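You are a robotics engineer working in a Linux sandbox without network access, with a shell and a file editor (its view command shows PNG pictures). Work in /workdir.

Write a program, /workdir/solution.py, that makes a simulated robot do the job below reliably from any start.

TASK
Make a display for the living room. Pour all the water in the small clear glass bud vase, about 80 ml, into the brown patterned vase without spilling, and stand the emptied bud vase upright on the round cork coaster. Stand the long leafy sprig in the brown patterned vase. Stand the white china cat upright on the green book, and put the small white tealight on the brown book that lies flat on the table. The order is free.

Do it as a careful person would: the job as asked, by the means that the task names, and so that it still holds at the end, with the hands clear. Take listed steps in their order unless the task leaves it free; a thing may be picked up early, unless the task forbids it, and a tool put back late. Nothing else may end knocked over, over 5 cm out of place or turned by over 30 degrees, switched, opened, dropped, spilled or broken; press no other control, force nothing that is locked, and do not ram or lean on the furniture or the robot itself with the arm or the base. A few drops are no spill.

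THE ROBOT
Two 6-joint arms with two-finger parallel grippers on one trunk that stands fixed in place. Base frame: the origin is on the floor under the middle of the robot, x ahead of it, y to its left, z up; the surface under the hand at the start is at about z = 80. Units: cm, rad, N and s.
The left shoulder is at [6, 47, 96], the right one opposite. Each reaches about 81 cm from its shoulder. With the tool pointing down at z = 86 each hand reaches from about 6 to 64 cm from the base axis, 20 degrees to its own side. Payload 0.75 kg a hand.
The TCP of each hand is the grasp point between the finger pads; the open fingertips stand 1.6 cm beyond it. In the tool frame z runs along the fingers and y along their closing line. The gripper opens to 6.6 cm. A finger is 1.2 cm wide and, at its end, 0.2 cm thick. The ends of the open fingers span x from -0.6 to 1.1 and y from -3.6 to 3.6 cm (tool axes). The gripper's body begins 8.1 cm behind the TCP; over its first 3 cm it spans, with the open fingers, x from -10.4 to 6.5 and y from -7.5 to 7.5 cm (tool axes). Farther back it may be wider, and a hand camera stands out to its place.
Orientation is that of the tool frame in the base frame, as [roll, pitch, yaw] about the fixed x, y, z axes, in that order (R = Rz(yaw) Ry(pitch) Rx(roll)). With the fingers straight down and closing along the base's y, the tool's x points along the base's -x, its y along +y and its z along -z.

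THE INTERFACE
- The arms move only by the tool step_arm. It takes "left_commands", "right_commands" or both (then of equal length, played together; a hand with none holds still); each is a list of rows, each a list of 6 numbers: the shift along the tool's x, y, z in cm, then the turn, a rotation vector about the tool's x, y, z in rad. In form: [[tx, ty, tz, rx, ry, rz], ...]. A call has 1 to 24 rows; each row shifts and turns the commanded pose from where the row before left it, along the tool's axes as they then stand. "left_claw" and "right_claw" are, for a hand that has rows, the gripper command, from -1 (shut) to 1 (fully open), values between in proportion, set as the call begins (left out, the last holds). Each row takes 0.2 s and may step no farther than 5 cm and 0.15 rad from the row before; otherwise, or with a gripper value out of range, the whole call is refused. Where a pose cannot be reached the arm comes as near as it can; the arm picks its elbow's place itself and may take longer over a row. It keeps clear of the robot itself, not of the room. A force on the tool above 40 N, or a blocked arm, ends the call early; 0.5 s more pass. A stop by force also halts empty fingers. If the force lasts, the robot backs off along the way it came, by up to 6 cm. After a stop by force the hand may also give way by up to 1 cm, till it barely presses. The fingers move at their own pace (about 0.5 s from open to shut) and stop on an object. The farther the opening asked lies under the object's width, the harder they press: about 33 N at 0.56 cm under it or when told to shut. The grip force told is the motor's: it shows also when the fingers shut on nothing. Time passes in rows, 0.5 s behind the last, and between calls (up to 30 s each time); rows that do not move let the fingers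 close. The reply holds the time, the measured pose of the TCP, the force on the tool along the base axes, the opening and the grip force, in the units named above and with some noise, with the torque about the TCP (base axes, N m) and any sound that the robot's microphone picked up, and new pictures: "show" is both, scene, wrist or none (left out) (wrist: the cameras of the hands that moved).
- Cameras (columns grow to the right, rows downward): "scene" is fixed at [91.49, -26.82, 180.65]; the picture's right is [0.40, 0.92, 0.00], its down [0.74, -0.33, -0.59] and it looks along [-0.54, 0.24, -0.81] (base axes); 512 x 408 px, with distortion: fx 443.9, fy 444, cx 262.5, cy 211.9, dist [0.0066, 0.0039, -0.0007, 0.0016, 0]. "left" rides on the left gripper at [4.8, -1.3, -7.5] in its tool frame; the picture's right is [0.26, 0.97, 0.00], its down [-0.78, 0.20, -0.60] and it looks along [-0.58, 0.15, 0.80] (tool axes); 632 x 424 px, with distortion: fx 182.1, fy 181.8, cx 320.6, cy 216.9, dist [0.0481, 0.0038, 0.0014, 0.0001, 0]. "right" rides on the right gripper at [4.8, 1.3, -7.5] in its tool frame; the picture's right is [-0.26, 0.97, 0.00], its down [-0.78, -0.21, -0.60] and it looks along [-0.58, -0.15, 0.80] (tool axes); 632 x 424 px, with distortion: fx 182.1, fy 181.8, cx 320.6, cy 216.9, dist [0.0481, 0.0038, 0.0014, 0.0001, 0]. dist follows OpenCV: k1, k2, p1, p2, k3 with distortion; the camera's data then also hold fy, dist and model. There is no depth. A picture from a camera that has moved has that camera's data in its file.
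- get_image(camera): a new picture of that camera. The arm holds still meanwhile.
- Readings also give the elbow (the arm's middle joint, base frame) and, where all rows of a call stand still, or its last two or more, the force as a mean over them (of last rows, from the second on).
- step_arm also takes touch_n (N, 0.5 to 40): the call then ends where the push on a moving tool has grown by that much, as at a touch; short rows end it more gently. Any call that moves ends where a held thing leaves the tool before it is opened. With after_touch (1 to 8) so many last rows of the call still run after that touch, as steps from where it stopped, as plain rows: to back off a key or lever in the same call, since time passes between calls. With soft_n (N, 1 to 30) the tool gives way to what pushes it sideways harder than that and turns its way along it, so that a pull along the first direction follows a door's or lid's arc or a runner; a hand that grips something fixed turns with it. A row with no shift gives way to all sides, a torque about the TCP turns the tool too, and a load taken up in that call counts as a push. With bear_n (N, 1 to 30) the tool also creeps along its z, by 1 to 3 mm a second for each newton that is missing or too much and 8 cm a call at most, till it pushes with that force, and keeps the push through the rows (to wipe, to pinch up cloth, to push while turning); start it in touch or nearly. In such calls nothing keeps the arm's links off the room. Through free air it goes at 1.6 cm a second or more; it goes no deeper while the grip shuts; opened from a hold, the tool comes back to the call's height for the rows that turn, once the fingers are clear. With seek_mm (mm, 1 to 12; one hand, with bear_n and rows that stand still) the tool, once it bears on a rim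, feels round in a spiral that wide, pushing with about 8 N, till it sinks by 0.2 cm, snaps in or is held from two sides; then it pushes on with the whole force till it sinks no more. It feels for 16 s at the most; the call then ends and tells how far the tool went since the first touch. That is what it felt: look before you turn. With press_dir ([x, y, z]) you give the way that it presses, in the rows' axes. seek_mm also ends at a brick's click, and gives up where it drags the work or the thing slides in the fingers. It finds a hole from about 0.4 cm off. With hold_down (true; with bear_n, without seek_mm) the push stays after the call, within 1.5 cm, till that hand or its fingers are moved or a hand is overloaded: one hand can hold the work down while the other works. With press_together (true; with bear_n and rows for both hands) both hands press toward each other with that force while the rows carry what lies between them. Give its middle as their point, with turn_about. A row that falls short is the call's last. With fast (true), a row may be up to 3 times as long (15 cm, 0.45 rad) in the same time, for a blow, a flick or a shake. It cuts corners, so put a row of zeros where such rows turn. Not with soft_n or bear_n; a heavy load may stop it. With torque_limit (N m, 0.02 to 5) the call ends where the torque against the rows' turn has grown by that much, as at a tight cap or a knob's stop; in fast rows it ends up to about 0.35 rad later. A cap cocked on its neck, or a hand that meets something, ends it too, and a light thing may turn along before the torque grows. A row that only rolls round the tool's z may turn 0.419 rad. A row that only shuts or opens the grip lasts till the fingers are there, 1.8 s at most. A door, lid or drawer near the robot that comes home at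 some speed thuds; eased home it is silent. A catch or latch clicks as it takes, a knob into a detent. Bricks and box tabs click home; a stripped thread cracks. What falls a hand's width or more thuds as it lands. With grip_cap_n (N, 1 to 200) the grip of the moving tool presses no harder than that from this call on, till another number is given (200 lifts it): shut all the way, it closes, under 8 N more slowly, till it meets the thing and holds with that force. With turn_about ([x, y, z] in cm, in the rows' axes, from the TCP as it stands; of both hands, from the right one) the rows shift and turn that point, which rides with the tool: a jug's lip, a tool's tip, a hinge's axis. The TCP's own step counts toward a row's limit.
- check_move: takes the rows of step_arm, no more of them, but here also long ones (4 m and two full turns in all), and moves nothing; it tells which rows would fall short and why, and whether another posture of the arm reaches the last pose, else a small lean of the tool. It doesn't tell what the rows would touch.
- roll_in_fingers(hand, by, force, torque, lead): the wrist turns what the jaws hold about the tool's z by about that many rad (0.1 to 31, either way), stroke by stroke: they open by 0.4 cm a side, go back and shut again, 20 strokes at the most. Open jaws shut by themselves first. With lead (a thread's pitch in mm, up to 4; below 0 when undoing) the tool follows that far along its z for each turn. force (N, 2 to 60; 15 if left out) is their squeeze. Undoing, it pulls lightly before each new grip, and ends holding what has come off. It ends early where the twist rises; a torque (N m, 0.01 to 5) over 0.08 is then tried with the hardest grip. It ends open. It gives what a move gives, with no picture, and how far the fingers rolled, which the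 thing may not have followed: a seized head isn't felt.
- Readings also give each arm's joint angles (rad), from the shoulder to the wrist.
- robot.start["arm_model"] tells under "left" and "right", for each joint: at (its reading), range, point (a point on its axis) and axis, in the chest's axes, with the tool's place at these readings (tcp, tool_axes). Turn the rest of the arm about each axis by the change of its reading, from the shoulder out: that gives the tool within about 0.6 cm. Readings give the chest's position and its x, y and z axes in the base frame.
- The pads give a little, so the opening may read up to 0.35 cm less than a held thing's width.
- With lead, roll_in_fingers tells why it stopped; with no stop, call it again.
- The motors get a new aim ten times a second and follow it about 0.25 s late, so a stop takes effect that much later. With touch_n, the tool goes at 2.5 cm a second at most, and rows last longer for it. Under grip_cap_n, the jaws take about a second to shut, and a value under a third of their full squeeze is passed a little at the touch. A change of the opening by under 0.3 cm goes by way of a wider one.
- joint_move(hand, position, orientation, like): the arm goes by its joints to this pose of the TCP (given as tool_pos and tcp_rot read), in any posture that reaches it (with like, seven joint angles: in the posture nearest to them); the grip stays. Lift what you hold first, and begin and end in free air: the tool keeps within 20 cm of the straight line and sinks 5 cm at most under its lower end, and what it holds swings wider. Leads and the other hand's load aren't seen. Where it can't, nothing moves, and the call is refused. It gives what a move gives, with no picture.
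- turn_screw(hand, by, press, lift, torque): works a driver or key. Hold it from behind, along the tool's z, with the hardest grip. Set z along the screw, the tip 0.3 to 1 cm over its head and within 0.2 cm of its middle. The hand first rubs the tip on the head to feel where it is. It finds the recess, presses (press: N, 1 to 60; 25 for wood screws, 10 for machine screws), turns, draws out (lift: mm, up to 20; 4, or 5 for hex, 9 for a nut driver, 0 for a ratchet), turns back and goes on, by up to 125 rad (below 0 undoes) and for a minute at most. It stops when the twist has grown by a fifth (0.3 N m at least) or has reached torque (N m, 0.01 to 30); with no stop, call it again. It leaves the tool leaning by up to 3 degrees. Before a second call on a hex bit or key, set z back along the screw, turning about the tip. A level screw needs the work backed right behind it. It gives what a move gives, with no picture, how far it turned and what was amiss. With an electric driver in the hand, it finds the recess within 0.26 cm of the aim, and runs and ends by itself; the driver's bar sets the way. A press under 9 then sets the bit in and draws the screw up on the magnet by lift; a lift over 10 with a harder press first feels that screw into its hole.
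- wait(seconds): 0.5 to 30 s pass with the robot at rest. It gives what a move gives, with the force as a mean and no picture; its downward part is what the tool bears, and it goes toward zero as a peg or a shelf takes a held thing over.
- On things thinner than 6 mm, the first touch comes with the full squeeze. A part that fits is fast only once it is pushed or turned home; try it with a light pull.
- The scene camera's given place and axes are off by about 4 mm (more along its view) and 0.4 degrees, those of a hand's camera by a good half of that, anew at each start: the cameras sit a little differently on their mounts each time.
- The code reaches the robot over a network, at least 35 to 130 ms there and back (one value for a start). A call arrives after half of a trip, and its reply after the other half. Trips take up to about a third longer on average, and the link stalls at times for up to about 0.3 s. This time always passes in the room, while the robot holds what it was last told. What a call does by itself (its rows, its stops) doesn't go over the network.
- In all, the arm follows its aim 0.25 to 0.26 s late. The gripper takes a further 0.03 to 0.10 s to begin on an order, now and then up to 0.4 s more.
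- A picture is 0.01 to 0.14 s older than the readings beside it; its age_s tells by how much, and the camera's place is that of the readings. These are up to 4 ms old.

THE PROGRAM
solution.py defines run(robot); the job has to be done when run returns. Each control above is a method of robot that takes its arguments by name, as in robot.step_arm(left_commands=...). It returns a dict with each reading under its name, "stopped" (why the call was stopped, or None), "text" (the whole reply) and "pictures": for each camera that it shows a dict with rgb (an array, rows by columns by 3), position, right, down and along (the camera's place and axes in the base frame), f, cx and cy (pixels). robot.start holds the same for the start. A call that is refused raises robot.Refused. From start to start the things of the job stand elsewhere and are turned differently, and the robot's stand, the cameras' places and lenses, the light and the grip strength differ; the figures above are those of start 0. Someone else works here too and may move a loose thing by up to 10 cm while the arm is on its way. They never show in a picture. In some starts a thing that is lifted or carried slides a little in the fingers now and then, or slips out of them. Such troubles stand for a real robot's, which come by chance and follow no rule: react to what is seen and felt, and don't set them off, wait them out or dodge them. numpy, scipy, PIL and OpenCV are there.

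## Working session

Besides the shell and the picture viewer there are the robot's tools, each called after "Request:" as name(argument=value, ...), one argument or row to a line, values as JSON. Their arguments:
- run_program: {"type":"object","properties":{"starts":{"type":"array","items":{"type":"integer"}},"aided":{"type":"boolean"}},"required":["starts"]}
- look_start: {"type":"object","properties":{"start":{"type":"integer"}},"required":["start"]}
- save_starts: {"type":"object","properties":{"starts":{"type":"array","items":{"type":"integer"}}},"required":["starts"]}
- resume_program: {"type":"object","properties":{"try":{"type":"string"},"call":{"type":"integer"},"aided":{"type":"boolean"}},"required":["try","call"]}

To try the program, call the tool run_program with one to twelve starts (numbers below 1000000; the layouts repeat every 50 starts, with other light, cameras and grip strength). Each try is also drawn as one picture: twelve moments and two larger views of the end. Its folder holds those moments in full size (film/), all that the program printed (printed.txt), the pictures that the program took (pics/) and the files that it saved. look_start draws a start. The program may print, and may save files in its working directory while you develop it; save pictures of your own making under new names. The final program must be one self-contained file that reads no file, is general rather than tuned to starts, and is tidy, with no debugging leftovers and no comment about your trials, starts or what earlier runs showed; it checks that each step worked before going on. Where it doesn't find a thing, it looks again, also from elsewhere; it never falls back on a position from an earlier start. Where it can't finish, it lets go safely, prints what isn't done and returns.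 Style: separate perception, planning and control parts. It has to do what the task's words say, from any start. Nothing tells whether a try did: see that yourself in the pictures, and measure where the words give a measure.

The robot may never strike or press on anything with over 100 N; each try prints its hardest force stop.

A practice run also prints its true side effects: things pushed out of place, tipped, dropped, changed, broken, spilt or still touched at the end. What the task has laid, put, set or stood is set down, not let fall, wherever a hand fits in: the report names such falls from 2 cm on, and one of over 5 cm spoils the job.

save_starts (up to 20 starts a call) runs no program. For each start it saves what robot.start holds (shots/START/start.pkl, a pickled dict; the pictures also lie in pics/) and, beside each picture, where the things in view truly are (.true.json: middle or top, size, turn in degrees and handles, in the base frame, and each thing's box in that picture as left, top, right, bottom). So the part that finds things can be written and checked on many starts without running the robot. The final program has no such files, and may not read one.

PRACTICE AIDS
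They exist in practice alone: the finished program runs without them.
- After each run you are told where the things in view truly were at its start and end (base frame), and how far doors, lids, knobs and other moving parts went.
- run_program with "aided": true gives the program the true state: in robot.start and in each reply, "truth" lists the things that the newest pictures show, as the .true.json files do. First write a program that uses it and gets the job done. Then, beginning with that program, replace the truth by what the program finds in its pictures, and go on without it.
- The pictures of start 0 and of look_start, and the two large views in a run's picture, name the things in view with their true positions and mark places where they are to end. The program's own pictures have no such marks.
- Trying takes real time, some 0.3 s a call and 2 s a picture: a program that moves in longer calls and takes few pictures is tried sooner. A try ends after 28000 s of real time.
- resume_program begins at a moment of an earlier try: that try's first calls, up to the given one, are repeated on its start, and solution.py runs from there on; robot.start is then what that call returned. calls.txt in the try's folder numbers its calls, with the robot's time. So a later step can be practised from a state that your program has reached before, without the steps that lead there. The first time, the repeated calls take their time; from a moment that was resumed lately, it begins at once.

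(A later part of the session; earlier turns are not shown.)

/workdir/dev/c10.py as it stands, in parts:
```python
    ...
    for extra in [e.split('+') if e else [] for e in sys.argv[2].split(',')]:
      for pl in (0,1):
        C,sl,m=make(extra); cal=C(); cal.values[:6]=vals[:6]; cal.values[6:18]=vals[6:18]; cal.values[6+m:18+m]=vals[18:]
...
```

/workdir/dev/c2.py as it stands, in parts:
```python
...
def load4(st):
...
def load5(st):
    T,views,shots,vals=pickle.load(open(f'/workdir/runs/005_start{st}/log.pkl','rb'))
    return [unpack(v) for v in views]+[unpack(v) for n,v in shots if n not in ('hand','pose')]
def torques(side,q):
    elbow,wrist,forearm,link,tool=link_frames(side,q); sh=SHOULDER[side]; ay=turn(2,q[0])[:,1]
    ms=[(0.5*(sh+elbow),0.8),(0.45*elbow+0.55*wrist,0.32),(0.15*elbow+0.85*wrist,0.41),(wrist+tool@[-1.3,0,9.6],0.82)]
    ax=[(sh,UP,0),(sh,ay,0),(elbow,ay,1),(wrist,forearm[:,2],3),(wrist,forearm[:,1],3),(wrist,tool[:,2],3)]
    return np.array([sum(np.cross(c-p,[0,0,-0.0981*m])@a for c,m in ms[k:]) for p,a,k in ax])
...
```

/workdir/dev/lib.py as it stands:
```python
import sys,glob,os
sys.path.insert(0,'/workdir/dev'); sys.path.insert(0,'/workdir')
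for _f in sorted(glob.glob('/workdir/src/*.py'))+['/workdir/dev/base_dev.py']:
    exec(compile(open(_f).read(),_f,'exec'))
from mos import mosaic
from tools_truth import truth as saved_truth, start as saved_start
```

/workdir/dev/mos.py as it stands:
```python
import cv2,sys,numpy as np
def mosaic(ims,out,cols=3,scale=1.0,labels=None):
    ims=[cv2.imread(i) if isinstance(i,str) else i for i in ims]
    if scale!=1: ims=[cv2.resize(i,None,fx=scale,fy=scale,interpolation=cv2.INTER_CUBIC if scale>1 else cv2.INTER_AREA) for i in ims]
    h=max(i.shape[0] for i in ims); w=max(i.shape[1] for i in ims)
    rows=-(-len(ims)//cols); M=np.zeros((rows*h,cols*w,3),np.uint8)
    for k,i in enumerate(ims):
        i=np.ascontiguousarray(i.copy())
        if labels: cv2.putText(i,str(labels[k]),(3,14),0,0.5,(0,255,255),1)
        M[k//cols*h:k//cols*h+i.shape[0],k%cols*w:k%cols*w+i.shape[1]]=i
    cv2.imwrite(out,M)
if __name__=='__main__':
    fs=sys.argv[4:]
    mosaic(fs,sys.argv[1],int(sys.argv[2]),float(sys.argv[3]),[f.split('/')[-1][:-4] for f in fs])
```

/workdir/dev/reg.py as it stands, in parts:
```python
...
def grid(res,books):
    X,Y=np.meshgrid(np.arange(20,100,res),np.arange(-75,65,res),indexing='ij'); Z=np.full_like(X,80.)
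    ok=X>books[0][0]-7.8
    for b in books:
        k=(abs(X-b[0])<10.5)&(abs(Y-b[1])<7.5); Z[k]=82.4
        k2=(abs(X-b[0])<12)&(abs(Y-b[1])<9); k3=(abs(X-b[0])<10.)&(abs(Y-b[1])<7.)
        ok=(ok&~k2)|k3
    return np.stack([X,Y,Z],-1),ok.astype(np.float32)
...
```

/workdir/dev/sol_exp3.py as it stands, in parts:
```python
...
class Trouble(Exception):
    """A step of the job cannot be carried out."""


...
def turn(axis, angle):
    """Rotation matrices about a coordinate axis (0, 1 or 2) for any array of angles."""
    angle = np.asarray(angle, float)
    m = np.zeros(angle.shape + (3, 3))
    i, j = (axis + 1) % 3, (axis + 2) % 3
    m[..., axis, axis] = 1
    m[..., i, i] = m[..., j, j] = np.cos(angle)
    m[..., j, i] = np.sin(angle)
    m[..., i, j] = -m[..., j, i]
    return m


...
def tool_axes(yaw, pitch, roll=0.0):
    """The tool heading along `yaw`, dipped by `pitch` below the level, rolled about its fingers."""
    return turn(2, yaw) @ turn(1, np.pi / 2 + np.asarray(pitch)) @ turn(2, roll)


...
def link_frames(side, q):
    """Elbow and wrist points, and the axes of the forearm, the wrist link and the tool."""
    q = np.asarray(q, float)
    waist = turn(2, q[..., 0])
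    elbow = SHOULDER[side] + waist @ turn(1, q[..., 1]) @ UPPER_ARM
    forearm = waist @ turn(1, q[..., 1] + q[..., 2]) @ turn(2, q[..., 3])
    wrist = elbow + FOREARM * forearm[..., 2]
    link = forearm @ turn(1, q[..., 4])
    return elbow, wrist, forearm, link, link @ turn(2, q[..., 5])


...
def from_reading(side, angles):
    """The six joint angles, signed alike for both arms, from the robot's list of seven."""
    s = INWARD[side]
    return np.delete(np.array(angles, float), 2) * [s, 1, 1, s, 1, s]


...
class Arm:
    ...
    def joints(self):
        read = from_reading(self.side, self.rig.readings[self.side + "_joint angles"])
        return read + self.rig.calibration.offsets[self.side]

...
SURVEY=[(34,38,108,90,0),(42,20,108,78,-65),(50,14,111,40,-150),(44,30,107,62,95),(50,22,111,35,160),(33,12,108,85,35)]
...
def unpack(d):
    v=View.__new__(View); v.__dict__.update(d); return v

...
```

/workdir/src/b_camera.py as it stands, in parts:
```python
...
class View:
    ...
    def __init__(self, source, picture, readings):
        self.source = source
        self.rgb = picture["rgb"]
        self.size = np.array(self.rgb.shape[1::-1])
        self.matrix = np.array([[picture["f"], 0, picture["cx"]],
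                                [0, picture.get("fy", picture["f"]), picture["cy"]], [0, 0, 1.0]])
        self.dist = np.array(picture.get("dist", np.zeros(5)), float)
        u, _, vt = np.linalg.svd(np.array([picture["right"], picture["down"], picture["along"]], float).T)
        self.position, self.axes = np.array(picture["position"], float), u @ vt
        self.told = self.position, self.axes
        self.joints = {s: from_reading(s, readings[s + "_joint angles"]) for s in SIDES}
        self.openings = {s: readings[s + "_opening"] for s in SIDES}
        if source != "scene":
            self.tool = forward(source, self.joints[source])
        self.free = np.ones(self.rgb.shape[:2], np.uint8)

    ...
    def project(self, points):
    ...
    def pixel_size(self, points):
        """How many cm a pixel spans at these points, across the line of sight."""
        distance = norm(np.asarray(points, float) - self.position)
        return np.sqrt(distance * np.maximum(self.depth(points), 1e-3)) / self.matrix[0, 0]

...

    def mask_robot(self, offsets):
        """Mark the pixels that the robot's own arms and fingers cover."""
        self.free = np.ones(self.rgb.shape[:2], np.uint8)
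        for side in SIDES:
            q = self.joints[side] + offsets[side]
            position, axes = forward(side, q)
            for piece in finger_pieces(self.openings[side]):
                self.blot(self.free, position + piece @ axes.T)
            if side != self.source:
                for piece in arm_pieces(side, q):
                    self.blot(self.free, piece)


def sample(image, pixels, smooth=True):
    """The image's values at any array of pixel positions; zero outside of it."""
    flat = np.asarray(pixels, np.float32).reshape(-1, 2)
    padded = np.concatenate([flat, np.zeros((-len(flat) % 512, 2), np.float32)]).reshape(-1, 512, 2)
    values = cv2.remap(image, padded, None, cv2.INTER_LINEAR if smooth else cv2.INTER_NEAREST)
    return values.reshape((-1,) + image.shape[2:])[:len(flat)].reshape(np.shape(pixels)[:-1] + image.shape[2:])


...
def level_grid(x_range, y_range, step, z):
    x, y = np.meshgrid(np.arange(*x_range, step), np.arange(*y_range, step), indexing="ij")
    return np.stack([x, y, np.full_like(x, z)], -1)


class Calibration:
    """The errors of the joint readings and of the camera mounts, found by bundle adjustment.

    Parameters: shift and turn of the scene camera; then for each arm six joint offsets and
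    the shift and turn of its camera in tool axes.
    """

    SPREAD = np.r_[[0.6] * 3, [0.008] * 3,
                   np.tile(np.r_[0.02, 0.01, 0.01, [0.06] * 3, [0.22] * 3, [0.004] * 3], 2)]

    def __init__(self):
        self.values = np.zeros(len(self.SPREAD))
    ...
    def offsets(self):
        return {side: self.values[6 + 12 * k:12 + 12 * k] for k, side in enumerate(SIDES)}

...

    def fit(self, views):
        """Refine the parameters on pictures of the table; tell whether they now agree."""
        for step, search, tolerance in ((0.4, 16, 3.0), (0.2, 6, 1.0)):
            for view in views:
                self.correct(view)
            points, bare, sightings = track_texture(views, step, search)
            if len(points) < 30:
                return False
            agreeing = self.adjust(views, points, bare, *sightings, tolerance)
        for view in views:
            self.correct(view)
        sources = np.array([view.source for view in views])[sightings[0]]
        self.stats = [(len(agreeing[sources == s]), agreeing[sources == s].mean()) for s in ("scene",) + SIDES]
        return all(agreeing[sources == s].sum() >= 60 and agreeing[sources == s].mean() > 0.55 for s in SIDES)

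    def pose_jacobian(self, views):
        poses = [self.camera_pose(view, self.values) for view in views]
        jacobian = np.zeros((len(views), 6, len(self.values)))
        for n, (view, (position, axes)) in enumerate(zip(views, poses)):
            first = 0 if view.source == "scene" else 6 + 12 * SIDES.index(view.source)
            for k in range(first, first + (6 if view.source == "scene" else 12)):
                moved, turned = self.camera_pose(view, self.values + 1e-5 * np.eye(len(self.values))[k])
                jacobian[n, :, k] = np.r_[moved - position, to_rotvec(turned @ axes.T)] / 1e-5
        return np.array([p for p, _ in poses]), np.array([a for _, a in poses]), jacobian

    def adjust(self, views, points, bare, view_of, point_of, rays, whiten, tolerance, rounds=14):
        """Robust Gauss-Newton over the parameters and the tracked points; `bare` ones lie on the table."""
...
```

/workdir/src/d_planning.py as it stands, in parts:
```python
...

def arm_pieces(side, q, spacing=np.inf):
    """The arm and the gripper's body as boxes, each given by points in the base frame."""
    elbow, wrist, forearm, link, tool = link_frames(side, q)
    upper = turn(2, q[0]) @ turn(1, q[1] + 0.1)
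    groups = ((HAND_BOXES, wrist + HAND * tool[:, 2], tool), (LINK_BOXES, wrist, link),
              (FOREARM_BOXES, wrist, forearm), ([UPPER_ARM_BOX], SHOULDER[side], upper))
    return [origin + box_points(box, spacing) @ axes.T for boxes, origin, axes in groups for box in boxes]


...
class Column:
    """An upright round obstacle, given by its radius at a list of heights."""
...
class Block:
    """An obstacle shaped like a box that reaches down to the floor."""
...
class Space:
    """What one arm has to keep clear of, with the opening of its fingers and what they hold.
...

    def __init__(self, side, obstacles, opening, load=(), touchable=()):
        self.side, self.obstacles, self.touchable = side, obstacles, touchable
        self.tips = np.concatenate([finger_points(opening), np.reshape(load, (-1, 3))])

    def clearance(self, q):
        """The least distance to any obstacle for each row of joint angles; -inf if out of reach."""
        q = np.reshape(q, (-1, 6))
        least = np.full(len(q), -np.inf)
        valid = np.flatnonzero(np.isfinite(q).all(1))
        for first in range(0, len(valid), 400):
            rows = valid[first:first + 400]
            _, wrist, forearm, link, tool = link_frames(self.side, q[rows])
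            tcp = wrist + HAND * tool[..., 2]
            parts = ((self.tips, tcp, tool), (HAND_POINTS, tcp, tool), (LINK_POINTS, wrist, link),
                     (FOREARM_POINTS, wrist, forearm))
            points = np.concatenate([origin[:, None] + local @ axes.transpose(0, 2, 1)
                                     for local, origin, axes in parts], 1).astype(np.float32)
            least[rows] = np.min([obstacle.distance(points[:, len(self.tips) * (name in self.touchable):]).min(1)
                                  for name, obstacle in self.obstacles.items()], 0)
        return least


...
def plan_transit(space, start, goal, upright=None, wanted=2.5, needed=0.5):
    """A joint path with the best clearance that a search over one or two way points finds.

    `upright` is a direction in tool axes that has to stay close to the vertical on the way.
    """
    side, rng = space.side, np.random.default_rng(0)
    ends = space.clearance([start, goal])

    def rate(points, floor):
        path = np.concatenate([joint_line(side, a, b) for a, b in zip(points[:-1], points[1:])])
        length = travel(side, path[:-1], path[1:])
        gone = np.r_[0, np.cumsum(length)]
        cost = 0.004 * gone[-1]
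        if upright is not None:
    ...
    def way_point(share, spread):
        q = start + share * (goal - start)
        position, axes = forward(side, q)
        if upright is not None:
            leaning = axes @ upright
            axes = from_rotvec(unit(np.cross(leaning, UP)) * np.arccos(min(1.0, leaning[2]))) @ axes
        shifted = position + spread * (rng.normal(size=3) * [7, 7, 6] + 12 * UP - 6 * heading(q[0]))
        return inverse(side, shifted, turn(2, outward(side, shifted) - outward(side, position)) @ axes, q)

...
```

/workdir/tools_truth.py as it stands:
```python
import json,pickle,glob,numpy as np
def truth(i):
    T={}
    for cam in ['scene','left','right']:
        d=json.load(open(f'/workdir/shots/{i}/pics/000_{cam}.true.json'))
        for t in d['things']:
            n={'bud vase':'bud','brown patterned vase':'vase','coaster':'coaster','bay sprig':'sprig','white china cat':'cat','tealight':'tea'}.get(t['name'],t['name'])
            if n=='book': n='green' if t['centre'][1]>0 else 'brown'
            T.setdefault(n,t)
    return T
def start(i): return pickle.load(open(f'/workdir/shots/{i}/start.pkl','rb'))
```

```bash
cd /workdir && sed -i 's/for pl in (0,1)/for pl in (1,)/' dev/c10.py && (OMP_NUM_THREADS=1 python3 dev/c10.py 3,2 base,base+len,base+gain,base+comp,base+sign,base+harm > /tmp/o1 & OMP_NUM_THREADS=1 python3 dev/c10.py 5,0 base,base+len,base+gain,base+comp,base+sign,base+harm >/tmp/o2; wait); cat /tmp/o1 /tmp/o2 | cut -c1-220
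```

```text
3 ['base'] 1 cost 0.4870 med 0.493 plane [ 0.01 -0.01  0.  ] 219 scene [-0.35  0.4  -0.54]
      off [ 0.01 -0.4  -0.12  1.19 -0.82  0.05] m [-0.24 -0.02  0.07] base [ 0.09 -0.06  0.05 -0.11  0.51]
      off [ 0.01 -0.24 -0.02  1.08  0.28 -1.63] m [-0.    0.15 -0.01] base [-0.03 -0.01 -0.07 -0.03  0.33]
3 ['base', 'len'] 1 cost 0.4755 med 0.484 plane [ 0.1  -0.06  0.05] 220 scene [-2.48 -0.01 -3.04]
      off [ 0.04 -0.37 -0.13  1.19 -0.81  0.05] m [-0.35 -0.05 -0.23] base [-0.08  1.15 -0.19 -0.04  0.64] len [-0.73 -0.71 -0.  ]
      off [ 0.05 -0.24 -0.01  1.08  0.3  -1.63] m [-0.12  0.18 -0.32] base [-0.25 -1.04 -0.19  0.01  0.48] len [-0.77 -0.68  0.  ]
3 ['base', 'gain'] 1 cost 0.4788 med 0.489 plane [ 0.01 -0.01  0.  ] 219 scene [-0.34  0.36 -0.48]
      off [ 0.01 -0.4  -0.13  1.18 -0.7   0.05] m [-0.24 -0.02  0.14] base [ 0.13 -0.05  0.04 -0.04  0.45] gain [ 0.08 -0.03 -0.05 -0.17 -0.08 -0.01]
      off [ 0.06 -0.42  0.11  1.07  0.18 -1.59] m [0.01 0.15 0.03] base [-0.08 -0.01  0.03  0.07  0.45] gain [-0.02  0.04  0.02  0.12 -0.04 -0.01]
3 ['base', 'comp'] 1 cost 0.4838 med 0.489 plane [ 0.01 -0.01  0.  ] 219 scene [-0.37  0.44 -0.57]
      off [ 0.04 -0.33 -0.28  1.17 -0.8   0.06] m [-0.24 -0.02  0.11] base [ 0.09 -0.06  0.07 -0.08  0.47] comp [-0.    0.03  0.15  0.03 -0.4 ]
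      off [ 0.04 -0.43  0.26  1.07  0.25 -1.63] m [ 0.    0.15 -0.05] base [-0.02 -0.03 -0.1   0.03  0.42] comp [ 0.01 -0.05 -0.14  0.01  0.04]
3 ['base', 'sign'] 1 cost 0.4848 med 0.492 plane [ 0.01 -0.    0.  ] 219 scene [-0.33  0.41 -0.56]
      off [ 0.02 -0.2  -0.06  1.18 -0.8   0.05] m [-0.24 -0.02  0.08] base [ 0.1  -0.06  0.06 -0.11  0.5 ] sign [-0.2  -0.06  0.01 -0.02 -0.02]
      off [ 0.02 -0.13 -0.01  1.07  0.37 -1.62] m [ 0.    0.15 -0.02] base [-0.03 -0.01 -0.08 -0.02  0.34] sign [-0.13 -0.01 -0.   -0.09  0.  ]
3 ['base', 'harm'] 1 cost 0.4761 med 0.485 plane [ 0.01 -0.01  0.  ] 219 scene [-0.3   0.31 -0.42]
      off [ 0.05 -0.35 -0.24  1.57 -0.66  0.05] m [-0.24 -0.02  0.08] base [ 0.15 -0.06 -0.   -0.01  0.41] harm [ 0.07 -0.02  0.03 -0.1  -0.04 -0.   -0.07  0.05  0.02 -0.39  0.01  0.02]
      off [ 0.09 -0.25 -0.11  0.93  0.36 -1.61] m [0.01 0.15 0.01] base [-0.1   0.    0.04  0.09  0.44] harm [-0.    0.05  0.1   0.13 -0.13 -0.01 -0.03 -0.08 -0.06  0.13 -0.05 -0.02]
2 ['base'] 1 cost 0.3773 med 0.399 plane [ 0. -0. -0.] 194 scene [-0.67  0.87 -0.39]
      off [-0.36  0.23 -0.11  3.31  0.05 -1.51] m [-0.09 -0.18  0.23] base [ 0.19 -0.35  0.03  0.19 -0.19]
      off [ 0.99  0.04  0.26 -1.02  1.81  0.53] m [ 0.2  -0.17 -0.37] base [-0.05  0.13  0.02 -0.26 -0.15]
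2 ['base', 'len'] 1 cost 0.3718 med 0.396 plane [ 0.01 -0.01 -0.  ] 194 scene [-2.01  1.36 -1.76]
      off [-0.37  0.24 -0.11  3.31  0.05 -1.51] m [-0.15 -0.19  0.05] base [ 0.09  0.23 -0.19  0.19 -0.19] len [-0.43 -0.42 -0.  ]
      off [ 0.98  0.02  0.28 -1.02  1.82  0.54] m [ 0.13 -0.15 -0.55] base [-0.13 -0.62 -0.21 -0.28 -0.16] len [-0.46 -0.39  0.  ]
2 ['base', 'gain'] 1 cost 0.3726 med 0.390 plane [ 0. -0. -0.] 193 scene [-0.73  0.94 -0.53]
      off [-0.37  0.   -0.06  3.3   0.25 -1.51] m [-0.1  -0.18  0.33] base [ 0.21 -0.31 -0.01  0.21 -0.15] gain [ 0.02  0.06 -0.04 -0.17 -0.12  0.01]
      off [ 0.99 -0.04  0.39 -1.02  1.78  0.54] m [ 0.18 -0.17 -0.33] base [-0.06  0.07  0.04 -0.31 -0.11] gain [ 0.   -0.08 -0.1  -0.02 -0.06  0.  ]
2 ['base', 'comp'] 1 cost 0.3747 med 0.394 plane [ 0. -0. -0.] 193 scene [-0.67  0.88 -0.47]
      off [-0.36  0.   -0.4   3.31  0.15 -1.51] m [-0.1  -0.17  0.29] base [ 0.2  -0.33  0.01  0.21 -0.15] comp [ 0.01  0.07  0.14 -0.01  0.12]
      off [ 0.98  0.04  0.19 -1.01  1.81  0.53] m [ 0.19 -0.17 -0.35] base [-0.06  0.11  0.07 -0.3  -0.12] comp [0.   0.02 0.02 0.02 0.13]
2 ['base', 'sign'] 1 cost 0.3764 med 0.399 plane [ 0.01 -0.   -0.  ] 194 scene [-0.67  0.89 -0.41]
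      off [-0.35  0.13 -0.05  3.31  0.03 -1.51] m [-0.1  -0.18  0.25] base [ 0.19 -0.35  0.05  0.22 -0.2 ] sign [ 0.13 -0.05  0.01  0.03  0.02]
      off [ 0.98  0.02  0.13 -1.01  1.79  0.53] m [ 0.19 -0.17 -0.37] base [-0.05  0.13  0.03 -0.27 -0.16] sign [0.02 0.13 0.   0.03 0.  ]
2 ['base', 'harm'] 1 cost 0.3709 med 0.388 plane [ 0. -0. -0.] 193 scene [-0.76  0.88 -0.53]
      off [-0.31  0.07 -0.28  3.19  0.37 -1.52] m [-0.1  -0.18  0.26] base [ 0.21 -0.3  -0.13  0.22 -0.17] harm [-0.01  0.07  0.1  -0.13 -0.09  0.01 -0.08 -0.02  0.04  0.13  0.02 -0.01]
      off [ 1.06 -0.14  0.4  -1.02  1.74  0.53] m [ 0.18 -0.17 -0.33] base [-0.06  0.07  0.04 -0.28 -0.12] harm [ 0.05 -0.07 -0.05 -0.02  0.02  0.   -0.05  0.1   0.09  0.    0.08 -0.01]
5 ['base'] 1 cost 0.3998 med 0.403 plane [ 0.01 -0.01  0.  ] 201 scene [ 0.28  0.15 -0.75]
      off [ 0.8   0.11 -0.53 -2.22 -1.38 -0.05] m [ 0.1  -0.06  0.28] base [ 0.02  0.15 -0.09 -0.12  0.06]
      off [-1.38 -0.03 -0.46  4.57 -1.74  2.11] m [-0.27  0.32  0.08] base [-0.13 -0.18 -0.03  0.49  0.14]
5 ['base', 'len'] 1 cost 0.3942 med 0.399 plane [ 0.02 -0.02  0.01] 201 scene [-0.83 -0.12 -2.15]
      off [ 0.83  0.17 -0.56 -2.22 -1.37 -0.05] m [ 0.04 -0.08  0.11] base [-0.11  0.8  -0.24 -0.08  0.09] len [-0.38 -0.36  0.  ]
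      off [-1.36 -0.   -0.47  4.57 -1.76  2.1 ] m [-0.33  0.33 -0.07] base [-0.24 -0.72 -0.15  0.5   0.19] len [-0.39 -0.44  0.  ]
5 ['base', 'gain'] 1 cost 0.3892 med 0.403 plane [ 0.01 -0.01 -0.  ] 201 scene [ 0.17  0.12 -1.32]
      off [ 0.81 -0.02 -0.44 -2.22 -1.16 -0.05] m [ 0.07 -0.07  0.39] base [ 0.01  0.29 -0.14 -0.02  0.05] gain [-0.01 -0.08 -0.19 -0.3  -0.17 -0.  ]
      off [-1.4  -0.32 -0.05  4.55 -1.77  2.07] m [-0.31  0.32  0.2 ] base [-0.1  -0.31  0.02  0.41  0.24] gain [-0.05 -0.01 -0.21 -0.07 -0.17  0.01]
5 ['base', 'comp'] 1 cost 0.3834 med 0.395 plane [ 0. -0.  0.] 202 scene [ 0.3   0.21 -1.03]
      off [ 0.81 -0.04 -0.76 -2.21 -1.29 -0.06] m [ 0.08 -0.06  0.4 ] base [-0.02  0.18  0.   -0.06  0.1 ] comp [ 0.02  0.06  0.27  0.13 -0.31]
      off [-1.41 -0.41  1.07  4.57 -1.97  2.06] m [-0.35  0.33  0.28] base [-0.09 -0.22  0.2   0.39  0.17] comp [ 0.03 -0.27  0.31  0.63  0.72]
5 ['base', 'sign'] 1 cost 0.3968 med 0.408 plane [ 0.01 -0.01  0.  ] 201 scene [ 0.27  0.15 -0.77]
      off [ 0.79  0.06 -0.27 -2.22 -1.38 -0.05] m [ 0.1  -0.06  0.27] base [ 0.02  0.15 -0.11 -0.12  0.06] sign [ 0.06 -0.27 -0.    0.   -0.01]
      off [-1.39  0.02 -0.24  4.59 -1.78  2.08] m [-0.29  0.31  0.08] base [-0.12 -0.18 -0.03  0.47  0.11] sign [ 0.02 -0.24  0.    0.06  0.07]
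5 ['base', 'harm'] 1 cost 0.3759 med 0.392 plane [ 0.01 -0.01  0.  ] 203 scene [ 0.35  0.1  -0.79]
      off [ 0.49  0.14 -0.7  -1.74 -1.27 -0.06] m [ 0.1  -0.06  0.25] base [ 0.05  0.17 -0.17 -0.1   0.08] harm [ 0.24  0.05  0.13 -0.02  0.02 -0.01  0.22 -0.09 -0.01 -0.48 -0.01  0.  ]
      off [-1.41 -0.   -0.78  4.73 -1.91  2.09] m [-0.27  0.31  0.04] base [-0.18 -0.18 -0.04  0.52  0.16] harm [-0.06  0.1   0.22  0.03  0.2   0.01  0.02  0.05 -0.06 -0.16  0.05 -0.02]
0 ['base'] 1 cost 0.3965 med 0.417 plane [ 0.01 -0.01  0.01] 218 scene [0.48 0.31 0.41]
      off [-0.39  0.14 -0.26  0.92 -0.09 -2.73] m [-0.08  0.1   0.22] base [ 0.08  0.05 -0.13  0.07 -0.16]
      off [-1.04  0.57 -0.24  3.49 -1.94  1.58] m [0.08 0.13 0.13] base [-0.21 -0.15 -0.08  0.13 -0.6 ]
0 ['base', 'len'] 1 cost 0.3899 med 0.413 plane [ 0.01 -0.01  0.01] 218 scene [-0.99  0.81 -1.28]
      off [-0.39  0.15 -0.29  0.92 -0.09 -2.72] m [-0.16  0.08  0.02] base [-0.01  0.77 -0.37  0.05 -0.13] len [-0.49 -0.52 -0.  ]
      off [-1.06  0.55 -0.23  3.49 -1.94  1.58] m [ 0.    0.15 -0.09] base [-0.24 -1.02 -0.33  0.12 -0.59] len [-0.55 -0.52  0.  ]
0 ['base', 'gain'] 1 cost 0.3850 med 0.411 plane [ 0.01 -0.01  0.  ] 217 scene [ 0.35  0.65 -0.02]
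      off [-0.38  0.16 -0.23  0.93 -0.   -2.75] m [-0.11  0.1   0.3 ] base [ 0.02  0.16 -0.18  0.14 -0.19] gain [-0.07 -0.11 -0.18 -0.07 -0.15  0.  ]
      off [-1.05  0.08  0.31  3.48 -2.01  1.61] m [0.04 0.14 0.2 ] base [-0.11 -0.34 -0.16  0.09 -0.53] gain [-0.01 -0.02 -0.25 -0.05 -0.15  0.01]
0 ['base', 'comp'] 1 cost 0.3852 med 0.410 plane [ 0.01 -0.    0.  ] 217 scene [0.52 0.48 0.26]
      off [-0.4  -0.04 -0.43  0.92 -0.06 -2.76] m [-0.1   0.1   0.36] base [ 0.04  0.08 -0.05  0.11 -0.13] comp [0.02 0.04 0.18 0.2  0.06]
      off [-1.07  0.2   0.98  3.49 -2.14  1.55] m [0.03 0.14 0.28] base [-0.17 -0.21  0.1   0.06 -0.6 ] comp [ 0.03 -0.2   0.25  0.47  0.51]
0 ['base', 'sign'] 1 cost 0.3947 med 0.418 plane [ 0.01 -0.01  0.01] 218 scene [0.49 0.34 0.41]
      off [-0.4   0.07 -0.13  0.92 -0.08 -2.74] m [-0.08  0.1   0.2 ] base [ 0.09  0.05 -0.16  0.08 -0.17] sign [ 0.07 -0.13 -0.01 -0.02  0.02]
      off [-1.04  0.32 -0.13  3.49 -1.88  1.58] m [0.07 0.12 0.11] base [-0.21 -0.16 -0.08  0.11 -0.64] sign [ 0.32 -0.13 -0.01 -0.06  0.05]
0 ['base', 'harm'] 1 cost 0.3721 med 0.395 plane [ 0.01 -0.01  0.  ] 220 scene [0.46 0.44 0.31]
      off [-0.54  0.45 -0.53  0.78  0.02 -2.75] m [-0.09  0.1   0.2 ] base [ 0.07  0.08 -0.13  0.09 -0.13] harm [ 0.08 -0.05  0.19  0.05 -0.1   0.01  0.16 -0.22  0.07  0.15 -0.03  0.01]
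      off [-1.06  0.2  -0.23  3.8  -1.99  1.59] m [0.08 0.13 0.09] base [-0.2  -0.21 -0.12  0.17 -0.53] harm [-0.06  0.05  0.15  0.02 -0.01  0.    0.04  0.22  0.03 -0.32 -0.03 -0.02]
```

```bash
cd /workdir && cp -r src src_old1 && cat > src/a_geometry.py <<'EOF'
import copy
from dataclasses import dataclass, replace

import cv2
import numpy as np
from scipy.spatial.transform import Rotation

# =====================================================================================
# Geometry and kinematics (cm and rad, in the base frame unless said otherwise)
# =====================================================================================

SIDES = ("right", "left")
OTHER = {"right": "left", "left": "right"}
INWARD = {"right": 1.0, "left": -1.0}
UP = np.array([0.0, 0.0, 1.0])
TABLE = 80.0
UPPER_ARM = np.array([5.955, 0.0, 30.0])
FOREARM = 30.0
HAND = 20.0
JOINT_LOW = np.array([-3.0, -1.75, 0.1, -2.95, -1.75, -2.95])
JOINT_HIGH = np.array([3.0, 1.18, 3.0, 2.95, 2.12, 2.95])
FULL_OPENING = 6.6


class Trouble(Exception):
    """A step of the job cannot be carried out."""


def unit(v):
    v = np.asarray(v, float)
    return v / np.maximum(np.linalg.norm(v, axis=-1, keepdims=True), 1e-12)


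def norm(v):
    return np.linalg.norm(v, axis=-1)


def at_height(xy, z):
    return np.array([xy[0], xy[1], z], float)


def heading(angle):
    return np.stack([np.cos(angle), np.sin(angle), np.zeros_like(angle)], -1)


def bearing(v):
    return np.arctan2(v[..., 1], v[..., 0])


def combinations(*values):
    """Every combination of some lists of numbers, as one flat array for each list."""
    return [grid.ravel() for grid in np.meshgrid(*values, indexing="ij")]


def turn(axis, angle):
    """Rotation matrices about a coordinate axis (0, 1 or 2) for any array of angles."""
    angle = np.asarray(angle, float)
    m = np.zeros(angle.shape + (3, 3))
    i, j = (axis + 1) % 3, (axis + 2) % 3
    m[..., axis, axis] = 1
    m[..., i, i] = m[..., j, j] = np.cos(angle)
    m[..., j, i] = np.sin(angle)
    m[..., i, j] = -m[..., j, i]
    return m


def from_rotvec(v):
    return Rotation.from_rotvec(v).as_matrix()


def to_rotvec(m):
    return Rotation.from_matrix(m).as_rotvec()


def swing(a, b):
    """The least rotation that takes the direction `a` to `b`."""
    axis = np.cross(a, b)
    return from_rotvec(unit(axis) * np.arctan2(norm(axis), np.dot(a, b)))


def tool_axes(yaw, pitch, roll=0.0):
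    """The tool heading along `yaw`, dipped by `pitch` below the level, rolled about its fingers."""
    return turn(2, yaw) @ turn(1, np.pi / 2 + np.asarray(pitch)) @ turn(2, roll)


class Chain:
    """The kinematics of one arm in terms of its joint readings.

    `errors` holds the six offsets of the readings, then the shift and the tilt of the shoulder.
    """

    def __init__(self, side, errors=np.zeros(11)):
        self.side = side
        self.offsets = errors[:6]
        self.shoulder = np.array([6.0, -47.0 * INWARD[side], 96.0]) + errors[6:9]
        self.tilt = from_rotvec([errors[9], errors[10], 0.0])

    def outward(self, point):
        """The heading from the shoulder to a point."""
        return bearing(np.asarray(point)[..., :2] - self.shoulder[:2])

    def frames(self, q):
        """Elbow and wrist points, and the axes of the forearm, the wrist link and the tool."""
        q = q + self.offsets
        waist = self.tilt @ turn(2, q[..., 0])
        elbow = self.shoulder + waist @ turn(1, q[..., 1]) @ UPPER_ARM
        forearm = waist @ turn(1, q[..., 1] + q[..., 2]) @ turn(2, q[..., 3])
        link = forearm @ turn(1, q[..., 4])
        return elbow, elbow + FOREARM * forearm[..., 2], forearm, link, link @ turn(2, q[..., 5])

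    def forward(self, q):
        """Position and axes of the TCP for joint readings (any leading shape)."""
        _, wrist, _, _, axes = self.frames(q)
        return wrist + HAND * axes[..., 2], axes

    def inverse(self, position, axes, near=np.zeros(6)):
        """Elbow-up joint readings for TCP poses (any leading shape); NaN where out of reach.

        Of the two wrist postures the one nearer to `near` is taken.
        """
        w = (position - HAND * axes[..., 2] - self.shoulder) @ self.tilt
        span, upper = np.maximum(norm(w), 1.0), norm(UPPER_ARM)
        waist = bearing(w)
        lean = np.arctan2(norm(w[..., :2]), w[..., 2])
        lift = lean - np.arccos(np.clip((upper**2 + span**2 - FOREARM**2) / (2 * upper * span), -1, 1))
        fore = lean + np.arccos(np.clip((FOREARM**2 + span**2 - upper**2) / (2 * FOREARM * span), -1, 1))
        lift = lift - np.arctan2(UPPER_ARM[0], UPPER_ARM[2])
        m = np.swapaxes(self.tilt @ turn(2, waist) @ turn(1, fore), -1, -2) @ axes
        options, costs = [], []
        for sign in (1.0, -1.0):
            bend = sign * np.arccos(np.clip(m[..., 2, 2], -1, 1))
            twist = np.arctan2(sign * m[..., 1, 2], sign * m[..., 0, 2])
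            rest = np.swapaxes(turn(2, twist) @ turn(1, bend), -1, -2) @ m
            q = np.stack([waist, lift, fore - lift, twist, bend, bearing(rest[..., 0])], -1) - self.offsets
            valid = np.all((q >= JOINT_LOW) & (q <= JOINT_HIGH), -1) & (span < upper + FOREARM - 0.3)
            options.append(np.where(valid[..., None], q, np.nan))
            costs.append(np.where(valid, np.abs(twist - near[..., 3]), np.inf))
        return np.where((costs[0] <= costs[1])[..., None], options[0], options[1])


NOMINAL = {side: Chain(side) for side in SIDES}


def from_reading(side, angles):
    """The six joint angles, signed alike for both arms, from the robot's list of seven."""
    s = INWARD[side]
    return np.delete(np.array(angles, float), 2) * [s, 1, 1, s, 1, s]


def to_reading(side, q):
    s = INWARD[side]
    return np.insert(q * [s, 1, 1, s, 1, s], 2, 0.0).tolist()
EOF
python3 - <<'EOF'
s=open('/workdir/src/b_camera.py').read()
s=s.replace("self.tool = forward(source, self.joints[source])","self.tool = NOMINAL[source].forward(self.joints[source])")
s=s.replace("def mask_robot(self, offsets):","def mask_robot(self, chains):").replace('''        for side in SIDES:
            q = self.joints[side] + offsets[side]
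            position, axes = forward(side, q)
''','''        for side, chain in chains.items():
            position, axes = chain.forward(self.joints[side])
''').replace("arm_pieces(side, q)","arm_pieces(chain, self.joints[side])")
a=s.index('    Parameters: shift and turn'); b=s.index('    def fit(self')
s=s[:a]+'''    Parameters: shift and turn of the scene camera; then for each arm the errors of its chain
    and the shift and turn of its camera in tool axes.
    """

    ARM_SPREAD = np.r_[0.02, 0.007, 0.007, [0.05] * 3, [0.15] * 3, [0.005] * 2, [0.2] * 3, [0.003] * 3]
    SPREAD = np.r_[[0.6] * 3, [0.008] * 3, ARM_SPREAD, ARM_SPREAD]
    OWN = {"scene": slice(0, 6), "right": slice(6, 23), "left": slice(23, 40)}

    def __init__(self):
        self.values = np.zeros(len(self.SPREAD))

    @property
    def chains(self):
        return {side: Chain(side, self.values[self.OWN[side]]) for side in SIDES}

    def camera_pose(self, view, values):
        position, axes = view.told
        own = values[self.OWN[view.source]]
        if view.source == "scene":
            return position + own[:3], from_rotvec(own[3:]) @ axes
        tcp, tool = Chain(view.source, own).forward(view.joints[view.source])
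        read_tcp, read_tool = view.tool
        return (tcp + tool @ (read_tool.T @ (position - read_tcp) + own[11:14]),
                tool @ from_rotvec(own[14:]) @ read_tool.T @ axes)

    def correct(self, view):
        view.position, view.axes = self.camera_pose(view, self.values)
        view.mask_robot(self.chains)
        return view

'''+s[b:]
s=s.replace('''            first = 0 if view.source == "scene" else 6 + 12 * SIDES.index(view.source)
            for k in range(first, first + (6 if view.source == "scene" else 12)):''','''            for k in range(len(self.values))[self.OWN[view.source]]:''')
open('/workdir/src/b_camera.py','w').write(s)
s=open('/workdir/src/d_planning.py').read()
s=s.replace("def arm_pieces(side, q,","def arm_pieces(chain, q,").replace("link_frames(side, q)","chain.frames(q)").replace("SHOULDER[side]","chain.shoulder")
s=s.replace("def __init__(self, side, obstacles","def __init__(self, chain, obstacles").replace("self.side, self.obstacles, self.touchable = side,","self.chain, self.obstacles, self.touchable = chain,").replace("link_frames(self.side, q[rows])","self.chain.frames(q[rows])")
import re
s=re.sub(r"forward\(side, ","chain.forward(",s); s=re.sub(r"inverse\(side, ","chain.inverse(",s); s=re.sub(r"outward\(side, ","chain.outward(",s)
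s=s.replace("(side, ","(chain, ").replace("side, rng = space.side,","chain, rng = space.chain,")
s=s.replace('''            leaning = axes @ upright
            axes = from_rotvec(unit(np.cross(leaning, UP)) * np.arccos(min(1.0, leaning[2]))) @ axes''','''            axes = swing(axes @ upright, UP) @ axes''')
open('/workdir/src/d_planning.py','w').write(s)
EOF
grep -n "side" src/d_planning.py
cat > dev/c9.py <<'EOF'
import sys; sys.path.insert(0,'/workdir/dev')
from c2 import *
def pose_q(s,c):
    x,y,z,pit,roll,yaw=c; p=np.array([x,-INWARD[s]*y,z],float); ch=NOMINAL[s]
    return ch.inverse(p,tool_axes(ch.outward(p)+INWARD[s]*np.radians(yaw),np.radians(pit),INWARD[s]*np.radians(roll)))
def err(a,b):
    E=[]
    for k,s in enumerate(SIDES):
        for c in [(35,40,84,80,0,0),(35,10,82,70,0,0),(48,18,90,28,0,0),(45,3,104,28,100,0),(60,6,82,40,0,30),(45,3,100,30,90,0),(33,0,82,55,0,0)]:
            q=pose_q(s,c)
            if np.isfinite(q).all(): E.append(a.chains[s].forward(q)[0]-b.chains[s].forward(q)[0])
    return np.array(E)
rng=np.random.default_rng(0)
if __name__=='__main__':
  for st in map(int,sys.argv[1].split(',')):
    views,points,s,vals,bare=pickle.load(open(f'/workdir/dev/trb{st}.pkl','rb')); views=[unpack(v) for v in views]
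    ref=Calibration(); ref.adjust(views,points,bare,*s,1.0,rounds=16); pickle.dump(ref.values,open(f'/workdir/dev/ref{st}.pkl','wb'))
    sets=[]
    if st in (3,9): sets+=[load5(st)[:13],load5(st)]
    if st!=9:
        V=load4(st)
        for _ in range(2): sets.append([v for v in V if v.source=='scene']+[x for s in SIDES for x in rng.choice([v for v in V if v.source==s][:22],8,replace=False)])
    for views in sets:
        cal=Calibration(); ok=cal.fit(views); e=err(cal,ref); h=cal.points[cal.bare,2]-80
        print(st,len(views),ok,e.mean(0),e.std(0),'scene',cal.values[:3]-ref.values[:3],'bare',cal.bare.sum(),len(cal.bare),np.percentile(h,[10,50,90]),flush=True)
EOF
(OMP_NUM_THREADS=1 python3 dev/c9.py 3,9 & OMP_NUM_THREADS=1 python3 dev/c9.py 0,2,5; wait)
```

```text
60:        beside = off_axis - np.interp(points[..., 2], z, radius)
62:        return np.where((beside > 0) & (above > 0), np.hypot(beside, above), np.maximum(beside, above))
3 13 True [-0.12  0.11 -0.24] [0.1  0.07 0.09] scene [-0.59 -0.5  -0.29] bare 202 564 [-0.02  0.04  0.53]
0 17 True [-0.01 -0.1   0.03] [0.06 0.02 0.04] scene [-0.11 -0.14  0.09] bare 164 543 [-0.03  0.    0.33]
0 17 True [ 0.   -0.09  0.12] [0.04 0.06 0.03] scene [ 0.21 -0.27  0.09] bare 180 586 [-0.03  0.    0.19]
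3 30 True [ 0.02  0.09 -0.2 ] [0.05 0.05 0.04] scene [-0.58 -0.03  0.19] bare 225 716 [-0.03  0.01  0.21]
2 17 True [ 0.05 -0.05 -0.01] [0.04 0.04 0.01] scene [-0.08 -0.28 -0.  ] bare 189 598 [-0.03  0.01  0.28]
3 17 True [-0.02 -0.02  0.07] [0.03 0.04 0.02] scene [-0.13 -0.08  0.09] bare 174 598 [-0.02  0.    0.15]
2 17 True [-0.   -0.07  0.04] [0.03 0.04 0.03] scene [ 0.    0.07 -0.1 ] bare 218 780 [-0.02  0.    0.48]
3 17 True [-0.01  0.02  0.03] [0.02 0.02 0.03] scene [ 0.11 -0.16 -0.08] bare 155 613 [-0.02  0.    0.24]
9 13 True [-0.06  0.03 -0.1 ] [0.03 0.05 0.02] scene [ 0.09  0.07 -0.31] bare 221 628 [-0.02  0.    0.22]
5 17 True [-0.01  0.06  0.01] [0.05 0.02 0.04] scene [-0.25 -0.11  0.01] bare 244 688 [-0.02  0.01  0.22]
5 17 True [ 0.04 -0.12  0.04] [0.05 0.06 0.02] scene [-0.02 -0.02  0.23] bare 204 639 [-0.03  0.01  0.07]
9 31 True [-0.  0. -0.] [0. 0. 0.] scene [ 0.1  -0.03 -0.05] bare 229 694 [-0.03  0.01  0.26]
```

```bash
cd /workdir && cat > dev/c4.py <<'EOF'
import sys; sys.path.insert(0,'/workdir/dev')
from c9 import *
T,views,shots,vals=pickle.load(open('/workdir/runs/005_start9/log.pkl','rb'))
views=[unpack(v) for v in views]
base={s:[v for v in views if v.source==s][0] for s in SIDES}
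def fake(s,q):
    b=base[s]; v=copy.copy(b); tcp,tool=NOMINAL[s].forward(q); rt,rT=b.tool
    v.told=(tcp+tool@rT.T@(b.told[0]-rt),tool@rT.T@b.told[1]); v.tool=(tcp,tool); v.joints={s:q}; v.position,v.axes=v.told; return v
cal=Calibration()
SP=np.r_[cal.SPREAD,[100,100,1,1]]
grid=level_grid((28,75),(-55,50),4,80.).reshape(-1,3)
core=level_grid((28,60),(-34,22),4,80.).reshape(-1,3)
def seen(v,g):
    uv=v.project(g); slant=norm(g-v.position)/(v.position[2]-80); fp=v.pixel_size(g)*slant
    return (sample(base[v.source].free,uv,False)>0)&(fp<0.55)&(slant<2.4),fp
def info(v):
    ok,fp=seen(v,grid)
    if ok.sum()<60: return None
    _,_,J=cal.pose_jacobian([v]); J=J[0]
    G=np.zeros((6,4)); d=v.position-[50,0,80]; G[0,0]=G[1,1]=1; G[:3,2]=np.cross(UP,d); G[5,2]=1; G[:3,3]=d
    J=np.c_[J,G]
    reach=grid[ok]-v.position; slope=reach[:,:2]/reach[:,2:]
    motion=np.concatenate([np.tile(np.eye(3),(len(reach),1,1)),np.cross(reach[:,None],np.eye(3))],2)
    A=((motion[:,:2]-slope[...,None]*motion[:,2:])/(0.05+0.4*fp[ok])[:,None,None]).reshape(-1,6)
    C=np.linalg.inv(A.T@A)+np.diag([.05**2]*3+[.0015**2]*3)
    return J.T@np.linalg.solve(C,J),seen(v,core)[0]*1
W=[]
for s in SIDES:
    for c in [(35,40,84,80,0,0),(35,10,82,70,0,0),(48,18,90,28,0,0),(45,3,104,28,100,0),(60,6,82,40,0,30),(45,3,100,30,90,0),(33,0,82,55,0,0)]:
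        q=pose_q(s,c)
        if not np.isfinite(q).all(): continue
        J=np.zeros((3,44)); f=cal.OWN[s].start
        for k in range(11): J[:,f+k]=(Chain(s,1e-5*np.eye(11)[k]).forward(q)[0]-NOMINAL[s].forward(q)[0])/1e-5
        J[:2,40:42]=np.eye(2); J[:,42]=np.cross(UP,NOMINAL[s].forward(q)[0]-[50,0,80])
        W.append(J)
W=np.array(W)
def score(H):
    C=np.linalg.inv(H+np.diag(SP**-2.)); return np.sqrt(((W@C)*W).sum((0,2))/len(W))
def both(c):
    H=0;cov=0
    for s in SIDES:
        q=pose_q(s,c)
        if not np.isfinite(q).all() or abs(q[3])>1.5 or abs(q[5])>2.6 or abs(q[4])<0.3 or q[2]<0.35 or q[2]>2.6 or q[4]>2.0: return None
        if Space(NOMINAL[s],{'t':Block((75,0),(52,100),100.),'f':Block((110,0),(36,100),112.),'s':Column(NOMINAL[s].shoulder,[(80,9),(100,9)]),'o':Block((10,42*INWARD[s]),(16,28),140)},6.6).clearance(q)[0]<3.5: return None
        r=info(fake(s,q))
        if r is None: return None
        H=H+r[0]; cov=cov+r[1]
    return H,cov
old=0
for c in SURVEY:
    for s in SIDES:
        q=pose_q(s,c+(0,)); 
        if np.isfinite(q).all():
            r=info(fake(s,q)); old=old+(r[0] if r else 0)
print('old',score(old))
rng=np.random.default_rng(0); pool=[]
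while len(pool)<1200:
    c=(int(rng.uniform(24,62)),int(rng.uniform(-6,50)),int(rng.uniform(105,124)),int(rng.uniform(2,19))*5,int(rng.uniform(-16,16))*10,int(rng.normal()*3)*10)
    H=both(c)
    if H is not None: pool.append((c,)+H)
for n in (7,8):
  for rep in range(2):
    sel=list(rng.choice(len(pool),n))
    for it in range(3):
        for k in range(n):
            rest=sum(pool[j][1] for i,j in enumerate(sel) if i!=k); rc=sum(pool[j][2] for i,j in enumerate(sel) if i!=k)
            sel[k]=int(np.argmin([norm(score(rest+H))+0.003*np.mean(np.maximum(0,8-rc-cov)**2) for c,H,cov in pool]))
    print(n,score(sum(pool[j][1] for j in sel)),np.percentile(sum(pool[j][2] for j in sel),[0,10,50]),sorted([pool[j][0] for j in sel],key=lambda c:pose_q('right',c)[5]))
EOF
time python3 dev/c4.py
```

```text
old [0.09 0.09 0.12]
7 [0.04 0.04 0.05] [5. 7. 8.] [(50, 19, 108, 85, -100, 30), (29, 12, 112, 20, 140, -60), (25, 38, 107, 55, -20, -10), (39, 44, 115, 15, 120, 50), (28, 2, 110, 70, 0, -40), (40, -5, 117, 25, 150, 50), (53, 46, 110, 90, 130, 10)]
7 [0.04 0.04 0.06] [5. 7. 8.] [(50, 19, 108, 85, -100, 30), (33, 26, 108, 40, 150, -40), (42, 49, 109, 45, -40, 40), (30, 8, 112, 15, -140, -60), (43, -4, 109, 25, 120, 40), (38, 22, 116, 55, 150, 90), (27, -1, 113, 45, 30, -70)]
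8 [0.04 0.04 0.05] [6. 7. 8.] [(50, 19, 108, 85, -100, 30), (29, 12, 112, 20, 140, -60), (25, 38, 107, 55, -20, -10), (48, 48, 112, 40, 120, 60), (43, -4, 109, 25, 120, 40), (32, 0, 118, 30, 140, 60), (27, -1, 113, 45, 30, -70), (26, 44, 114, 30, -110, 60)]
8 [0.04 0.04 0.05] [5.  6.1 8. ] [(50, 19, 108, 85, -100, 30), (25, 43, 110, 50, -120, 0), (56, 46, 107, 90, -120, -30), (30, 8, 112, 15, -140, -60), (39, 44, 115, 15, 120, 50), (43, -4, 109, 25, 120, 40), (27, -1, 113, 45, 30, -70), (26, -1, 108, 75, 120, -20)]
real	0m13.102s
user	0m13.229s
sys	0m0.052s
```

```bash
cd /workdir && cat > dev/cat1.py <<'EOF'
import sys; sys.path.insert(0,'/workdir/dev')
from c2 import *
data=[]
for st in (9,3):
    T,views,shots,vals=pickle.load(open(f'/workdir/runs/005_start{st}/log.pkl','rb'))
    V=load5(st); cal=Calibration(); cal.fit(V); pickle.dump(cal.values,open(f'/workdir/dev/cal5_{st}.pkl','wb'))
    for n,v in shots:
        if n!='cat': continue
        v=cal.correct(unpack(v))
        c=np.array(T['cat']['centre']); z=unit(c-v.position); x=unit(np.cross(z,UP)); y=np.cross(z,x)
        a,bb=np.meshgrid(np.arange(-7,7,1/10),np.arange(-7,7,1/10))
        P=c+a[...,None]*x+bb[...,None]*y
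        im=sample(v.rgb,v.project(P)); R=turn(2,np.radians(T['cat']['yaw']))
        data.append((st,im,(v.position-at_height(c,80))@R,unit(P-v.position)@R))
pickle.dump(data,open('/workdir/dev/catdata.pkl','wb'))
EOF
python3 dev/cat1.py; cat > dev/cat2.py <<'EOF'
import sys; sys.path.insert(0,'/workdir/dev')
from lib import *
from scipy.optimize import least_squares
data=pickle.load(open('/workdir/dev/catdata.pkl','rb'))
def soft(im):
    f=im.astype(float)+8; r=np.log(f[...,0]/f[...,2]); g=np.log(f[...,1]/np.sqrt(f[...,0]*f[...,2]))
    return np.clip((0.66-r)/0.2+0.5,0,1)*(f.mean(-1)>45)*(g<0.2)
# limbs: two end spheres (x,y,z,r), mirrored in x
P0=np.array([[0.3,-0.4,8.0,1.8, 0.3,-0.4,8.0,1.8],[0.4,0.5,4.9,1.9,0.3,0.6,3.9,1.8],[1.3,-0.7,4.8,0.9,3.2,-1.4,0.7,0.7],[1.2,1.2,3.2,1.0,2.5,1.7,0.7,0.7],[1.4,-0.3,8.8,0.7,2.1,-0.3,10.0,0.25],[0,-1.5,7.6,0.8,0,-2.3,7.6,0.3]])
N=[1,2,7,5,3,2]
def spheres(P):
    S=np.concatenate([np.linspace(p[:4],p[4:],n) for p,n in zip(P,N)]); return np.concatenate([S,S*[-1,1,1,1]])
def sd(S,o,rays):
    d=S[:,:3]-o; D=norm(d); cs=np.clip(rays@(d/D[:,None]).T,-1,1)
    return ((np.arccos(cs)-np.arcsin(np.abs(S[:,3])/D))*D).min(-1)
M=[soft(d[1]) for d in data]
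def res(x):
    P=x[:48].reshape(6,8).copy(); P[5,0]=P[5,4]=0; S=spheres(P); out=[]
    for (st,im,o,rays),m in zip(data,M):
        sh=np.r_[x[48:51]]*(1 if st==9 else -1)
        out.append((np.clip(0.5-sd(S,o+sh,rays[::2,::2])/0.4,0,1)-m[::2,::2]).ravel())
    return np.concatenate(out+[(x[:48]-P0.ravel())*1.0,x[48:]*3])
x=least_squares(res,np.r_[P0.ravel(),0,0,0],diff_step=None,max_nfev=25,loss='cauchy',f_scale=0.6,x_scale=0.1).x
P=x[:48].reshape(6,8); P[5,0]=P[5,4]=0; print(P,x[48:]); S=spheres(P); print(S[:,:3].min(0),(S[:,:3]-S[:,3:]).min(0),(S[:,:3]+S[:,3:]).max(0))
ims=[]
for (st,im,o,rays),m in zip(data,M):
    s=cv2.resize(sd(S,o+x[48:51]*(1 if st==9 else -1),rays),None,fx=2,fy=2); im=cv2.resize(im[...,::-1],None,fx=2,fy=2); im[np.abs(s)<0.03]=(0,255,0); ims.append(im)
mosaic(ims,'/workdir/view/a.png',5)
EOF
time python3 dev/cat2.py
```

```text
[[ 0.03 -1.06  8.62  3.25  0.3  -0.4   8.    1.8 ]
 [ 0.54  1.96  4.57  2.36  1.12  0.73  3.85  2.26]
 [ 1.72 -0.06  4.25  0.49  3.65 -1.49  0.95  1.4 ]
 [ 1.39  2.43  3.35  0.69  3.03  2.53  0.56  1.1 ]
 [ 3.73 -0.49  9.73  0.42  2.63  0.59 10.95  1.09]
 [ 0.   -1.5   7.6   0.8   0.   -3.55  8.35  2.43]] [-0.16 -0.1   0.16]
[-3.73 -3.55  0.56] [-5.05 -5.99 -0.55] [ 5.05  4.32 12.04]
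real	0m20.811s
user	0m25.881s
sys	0m0.839s
```

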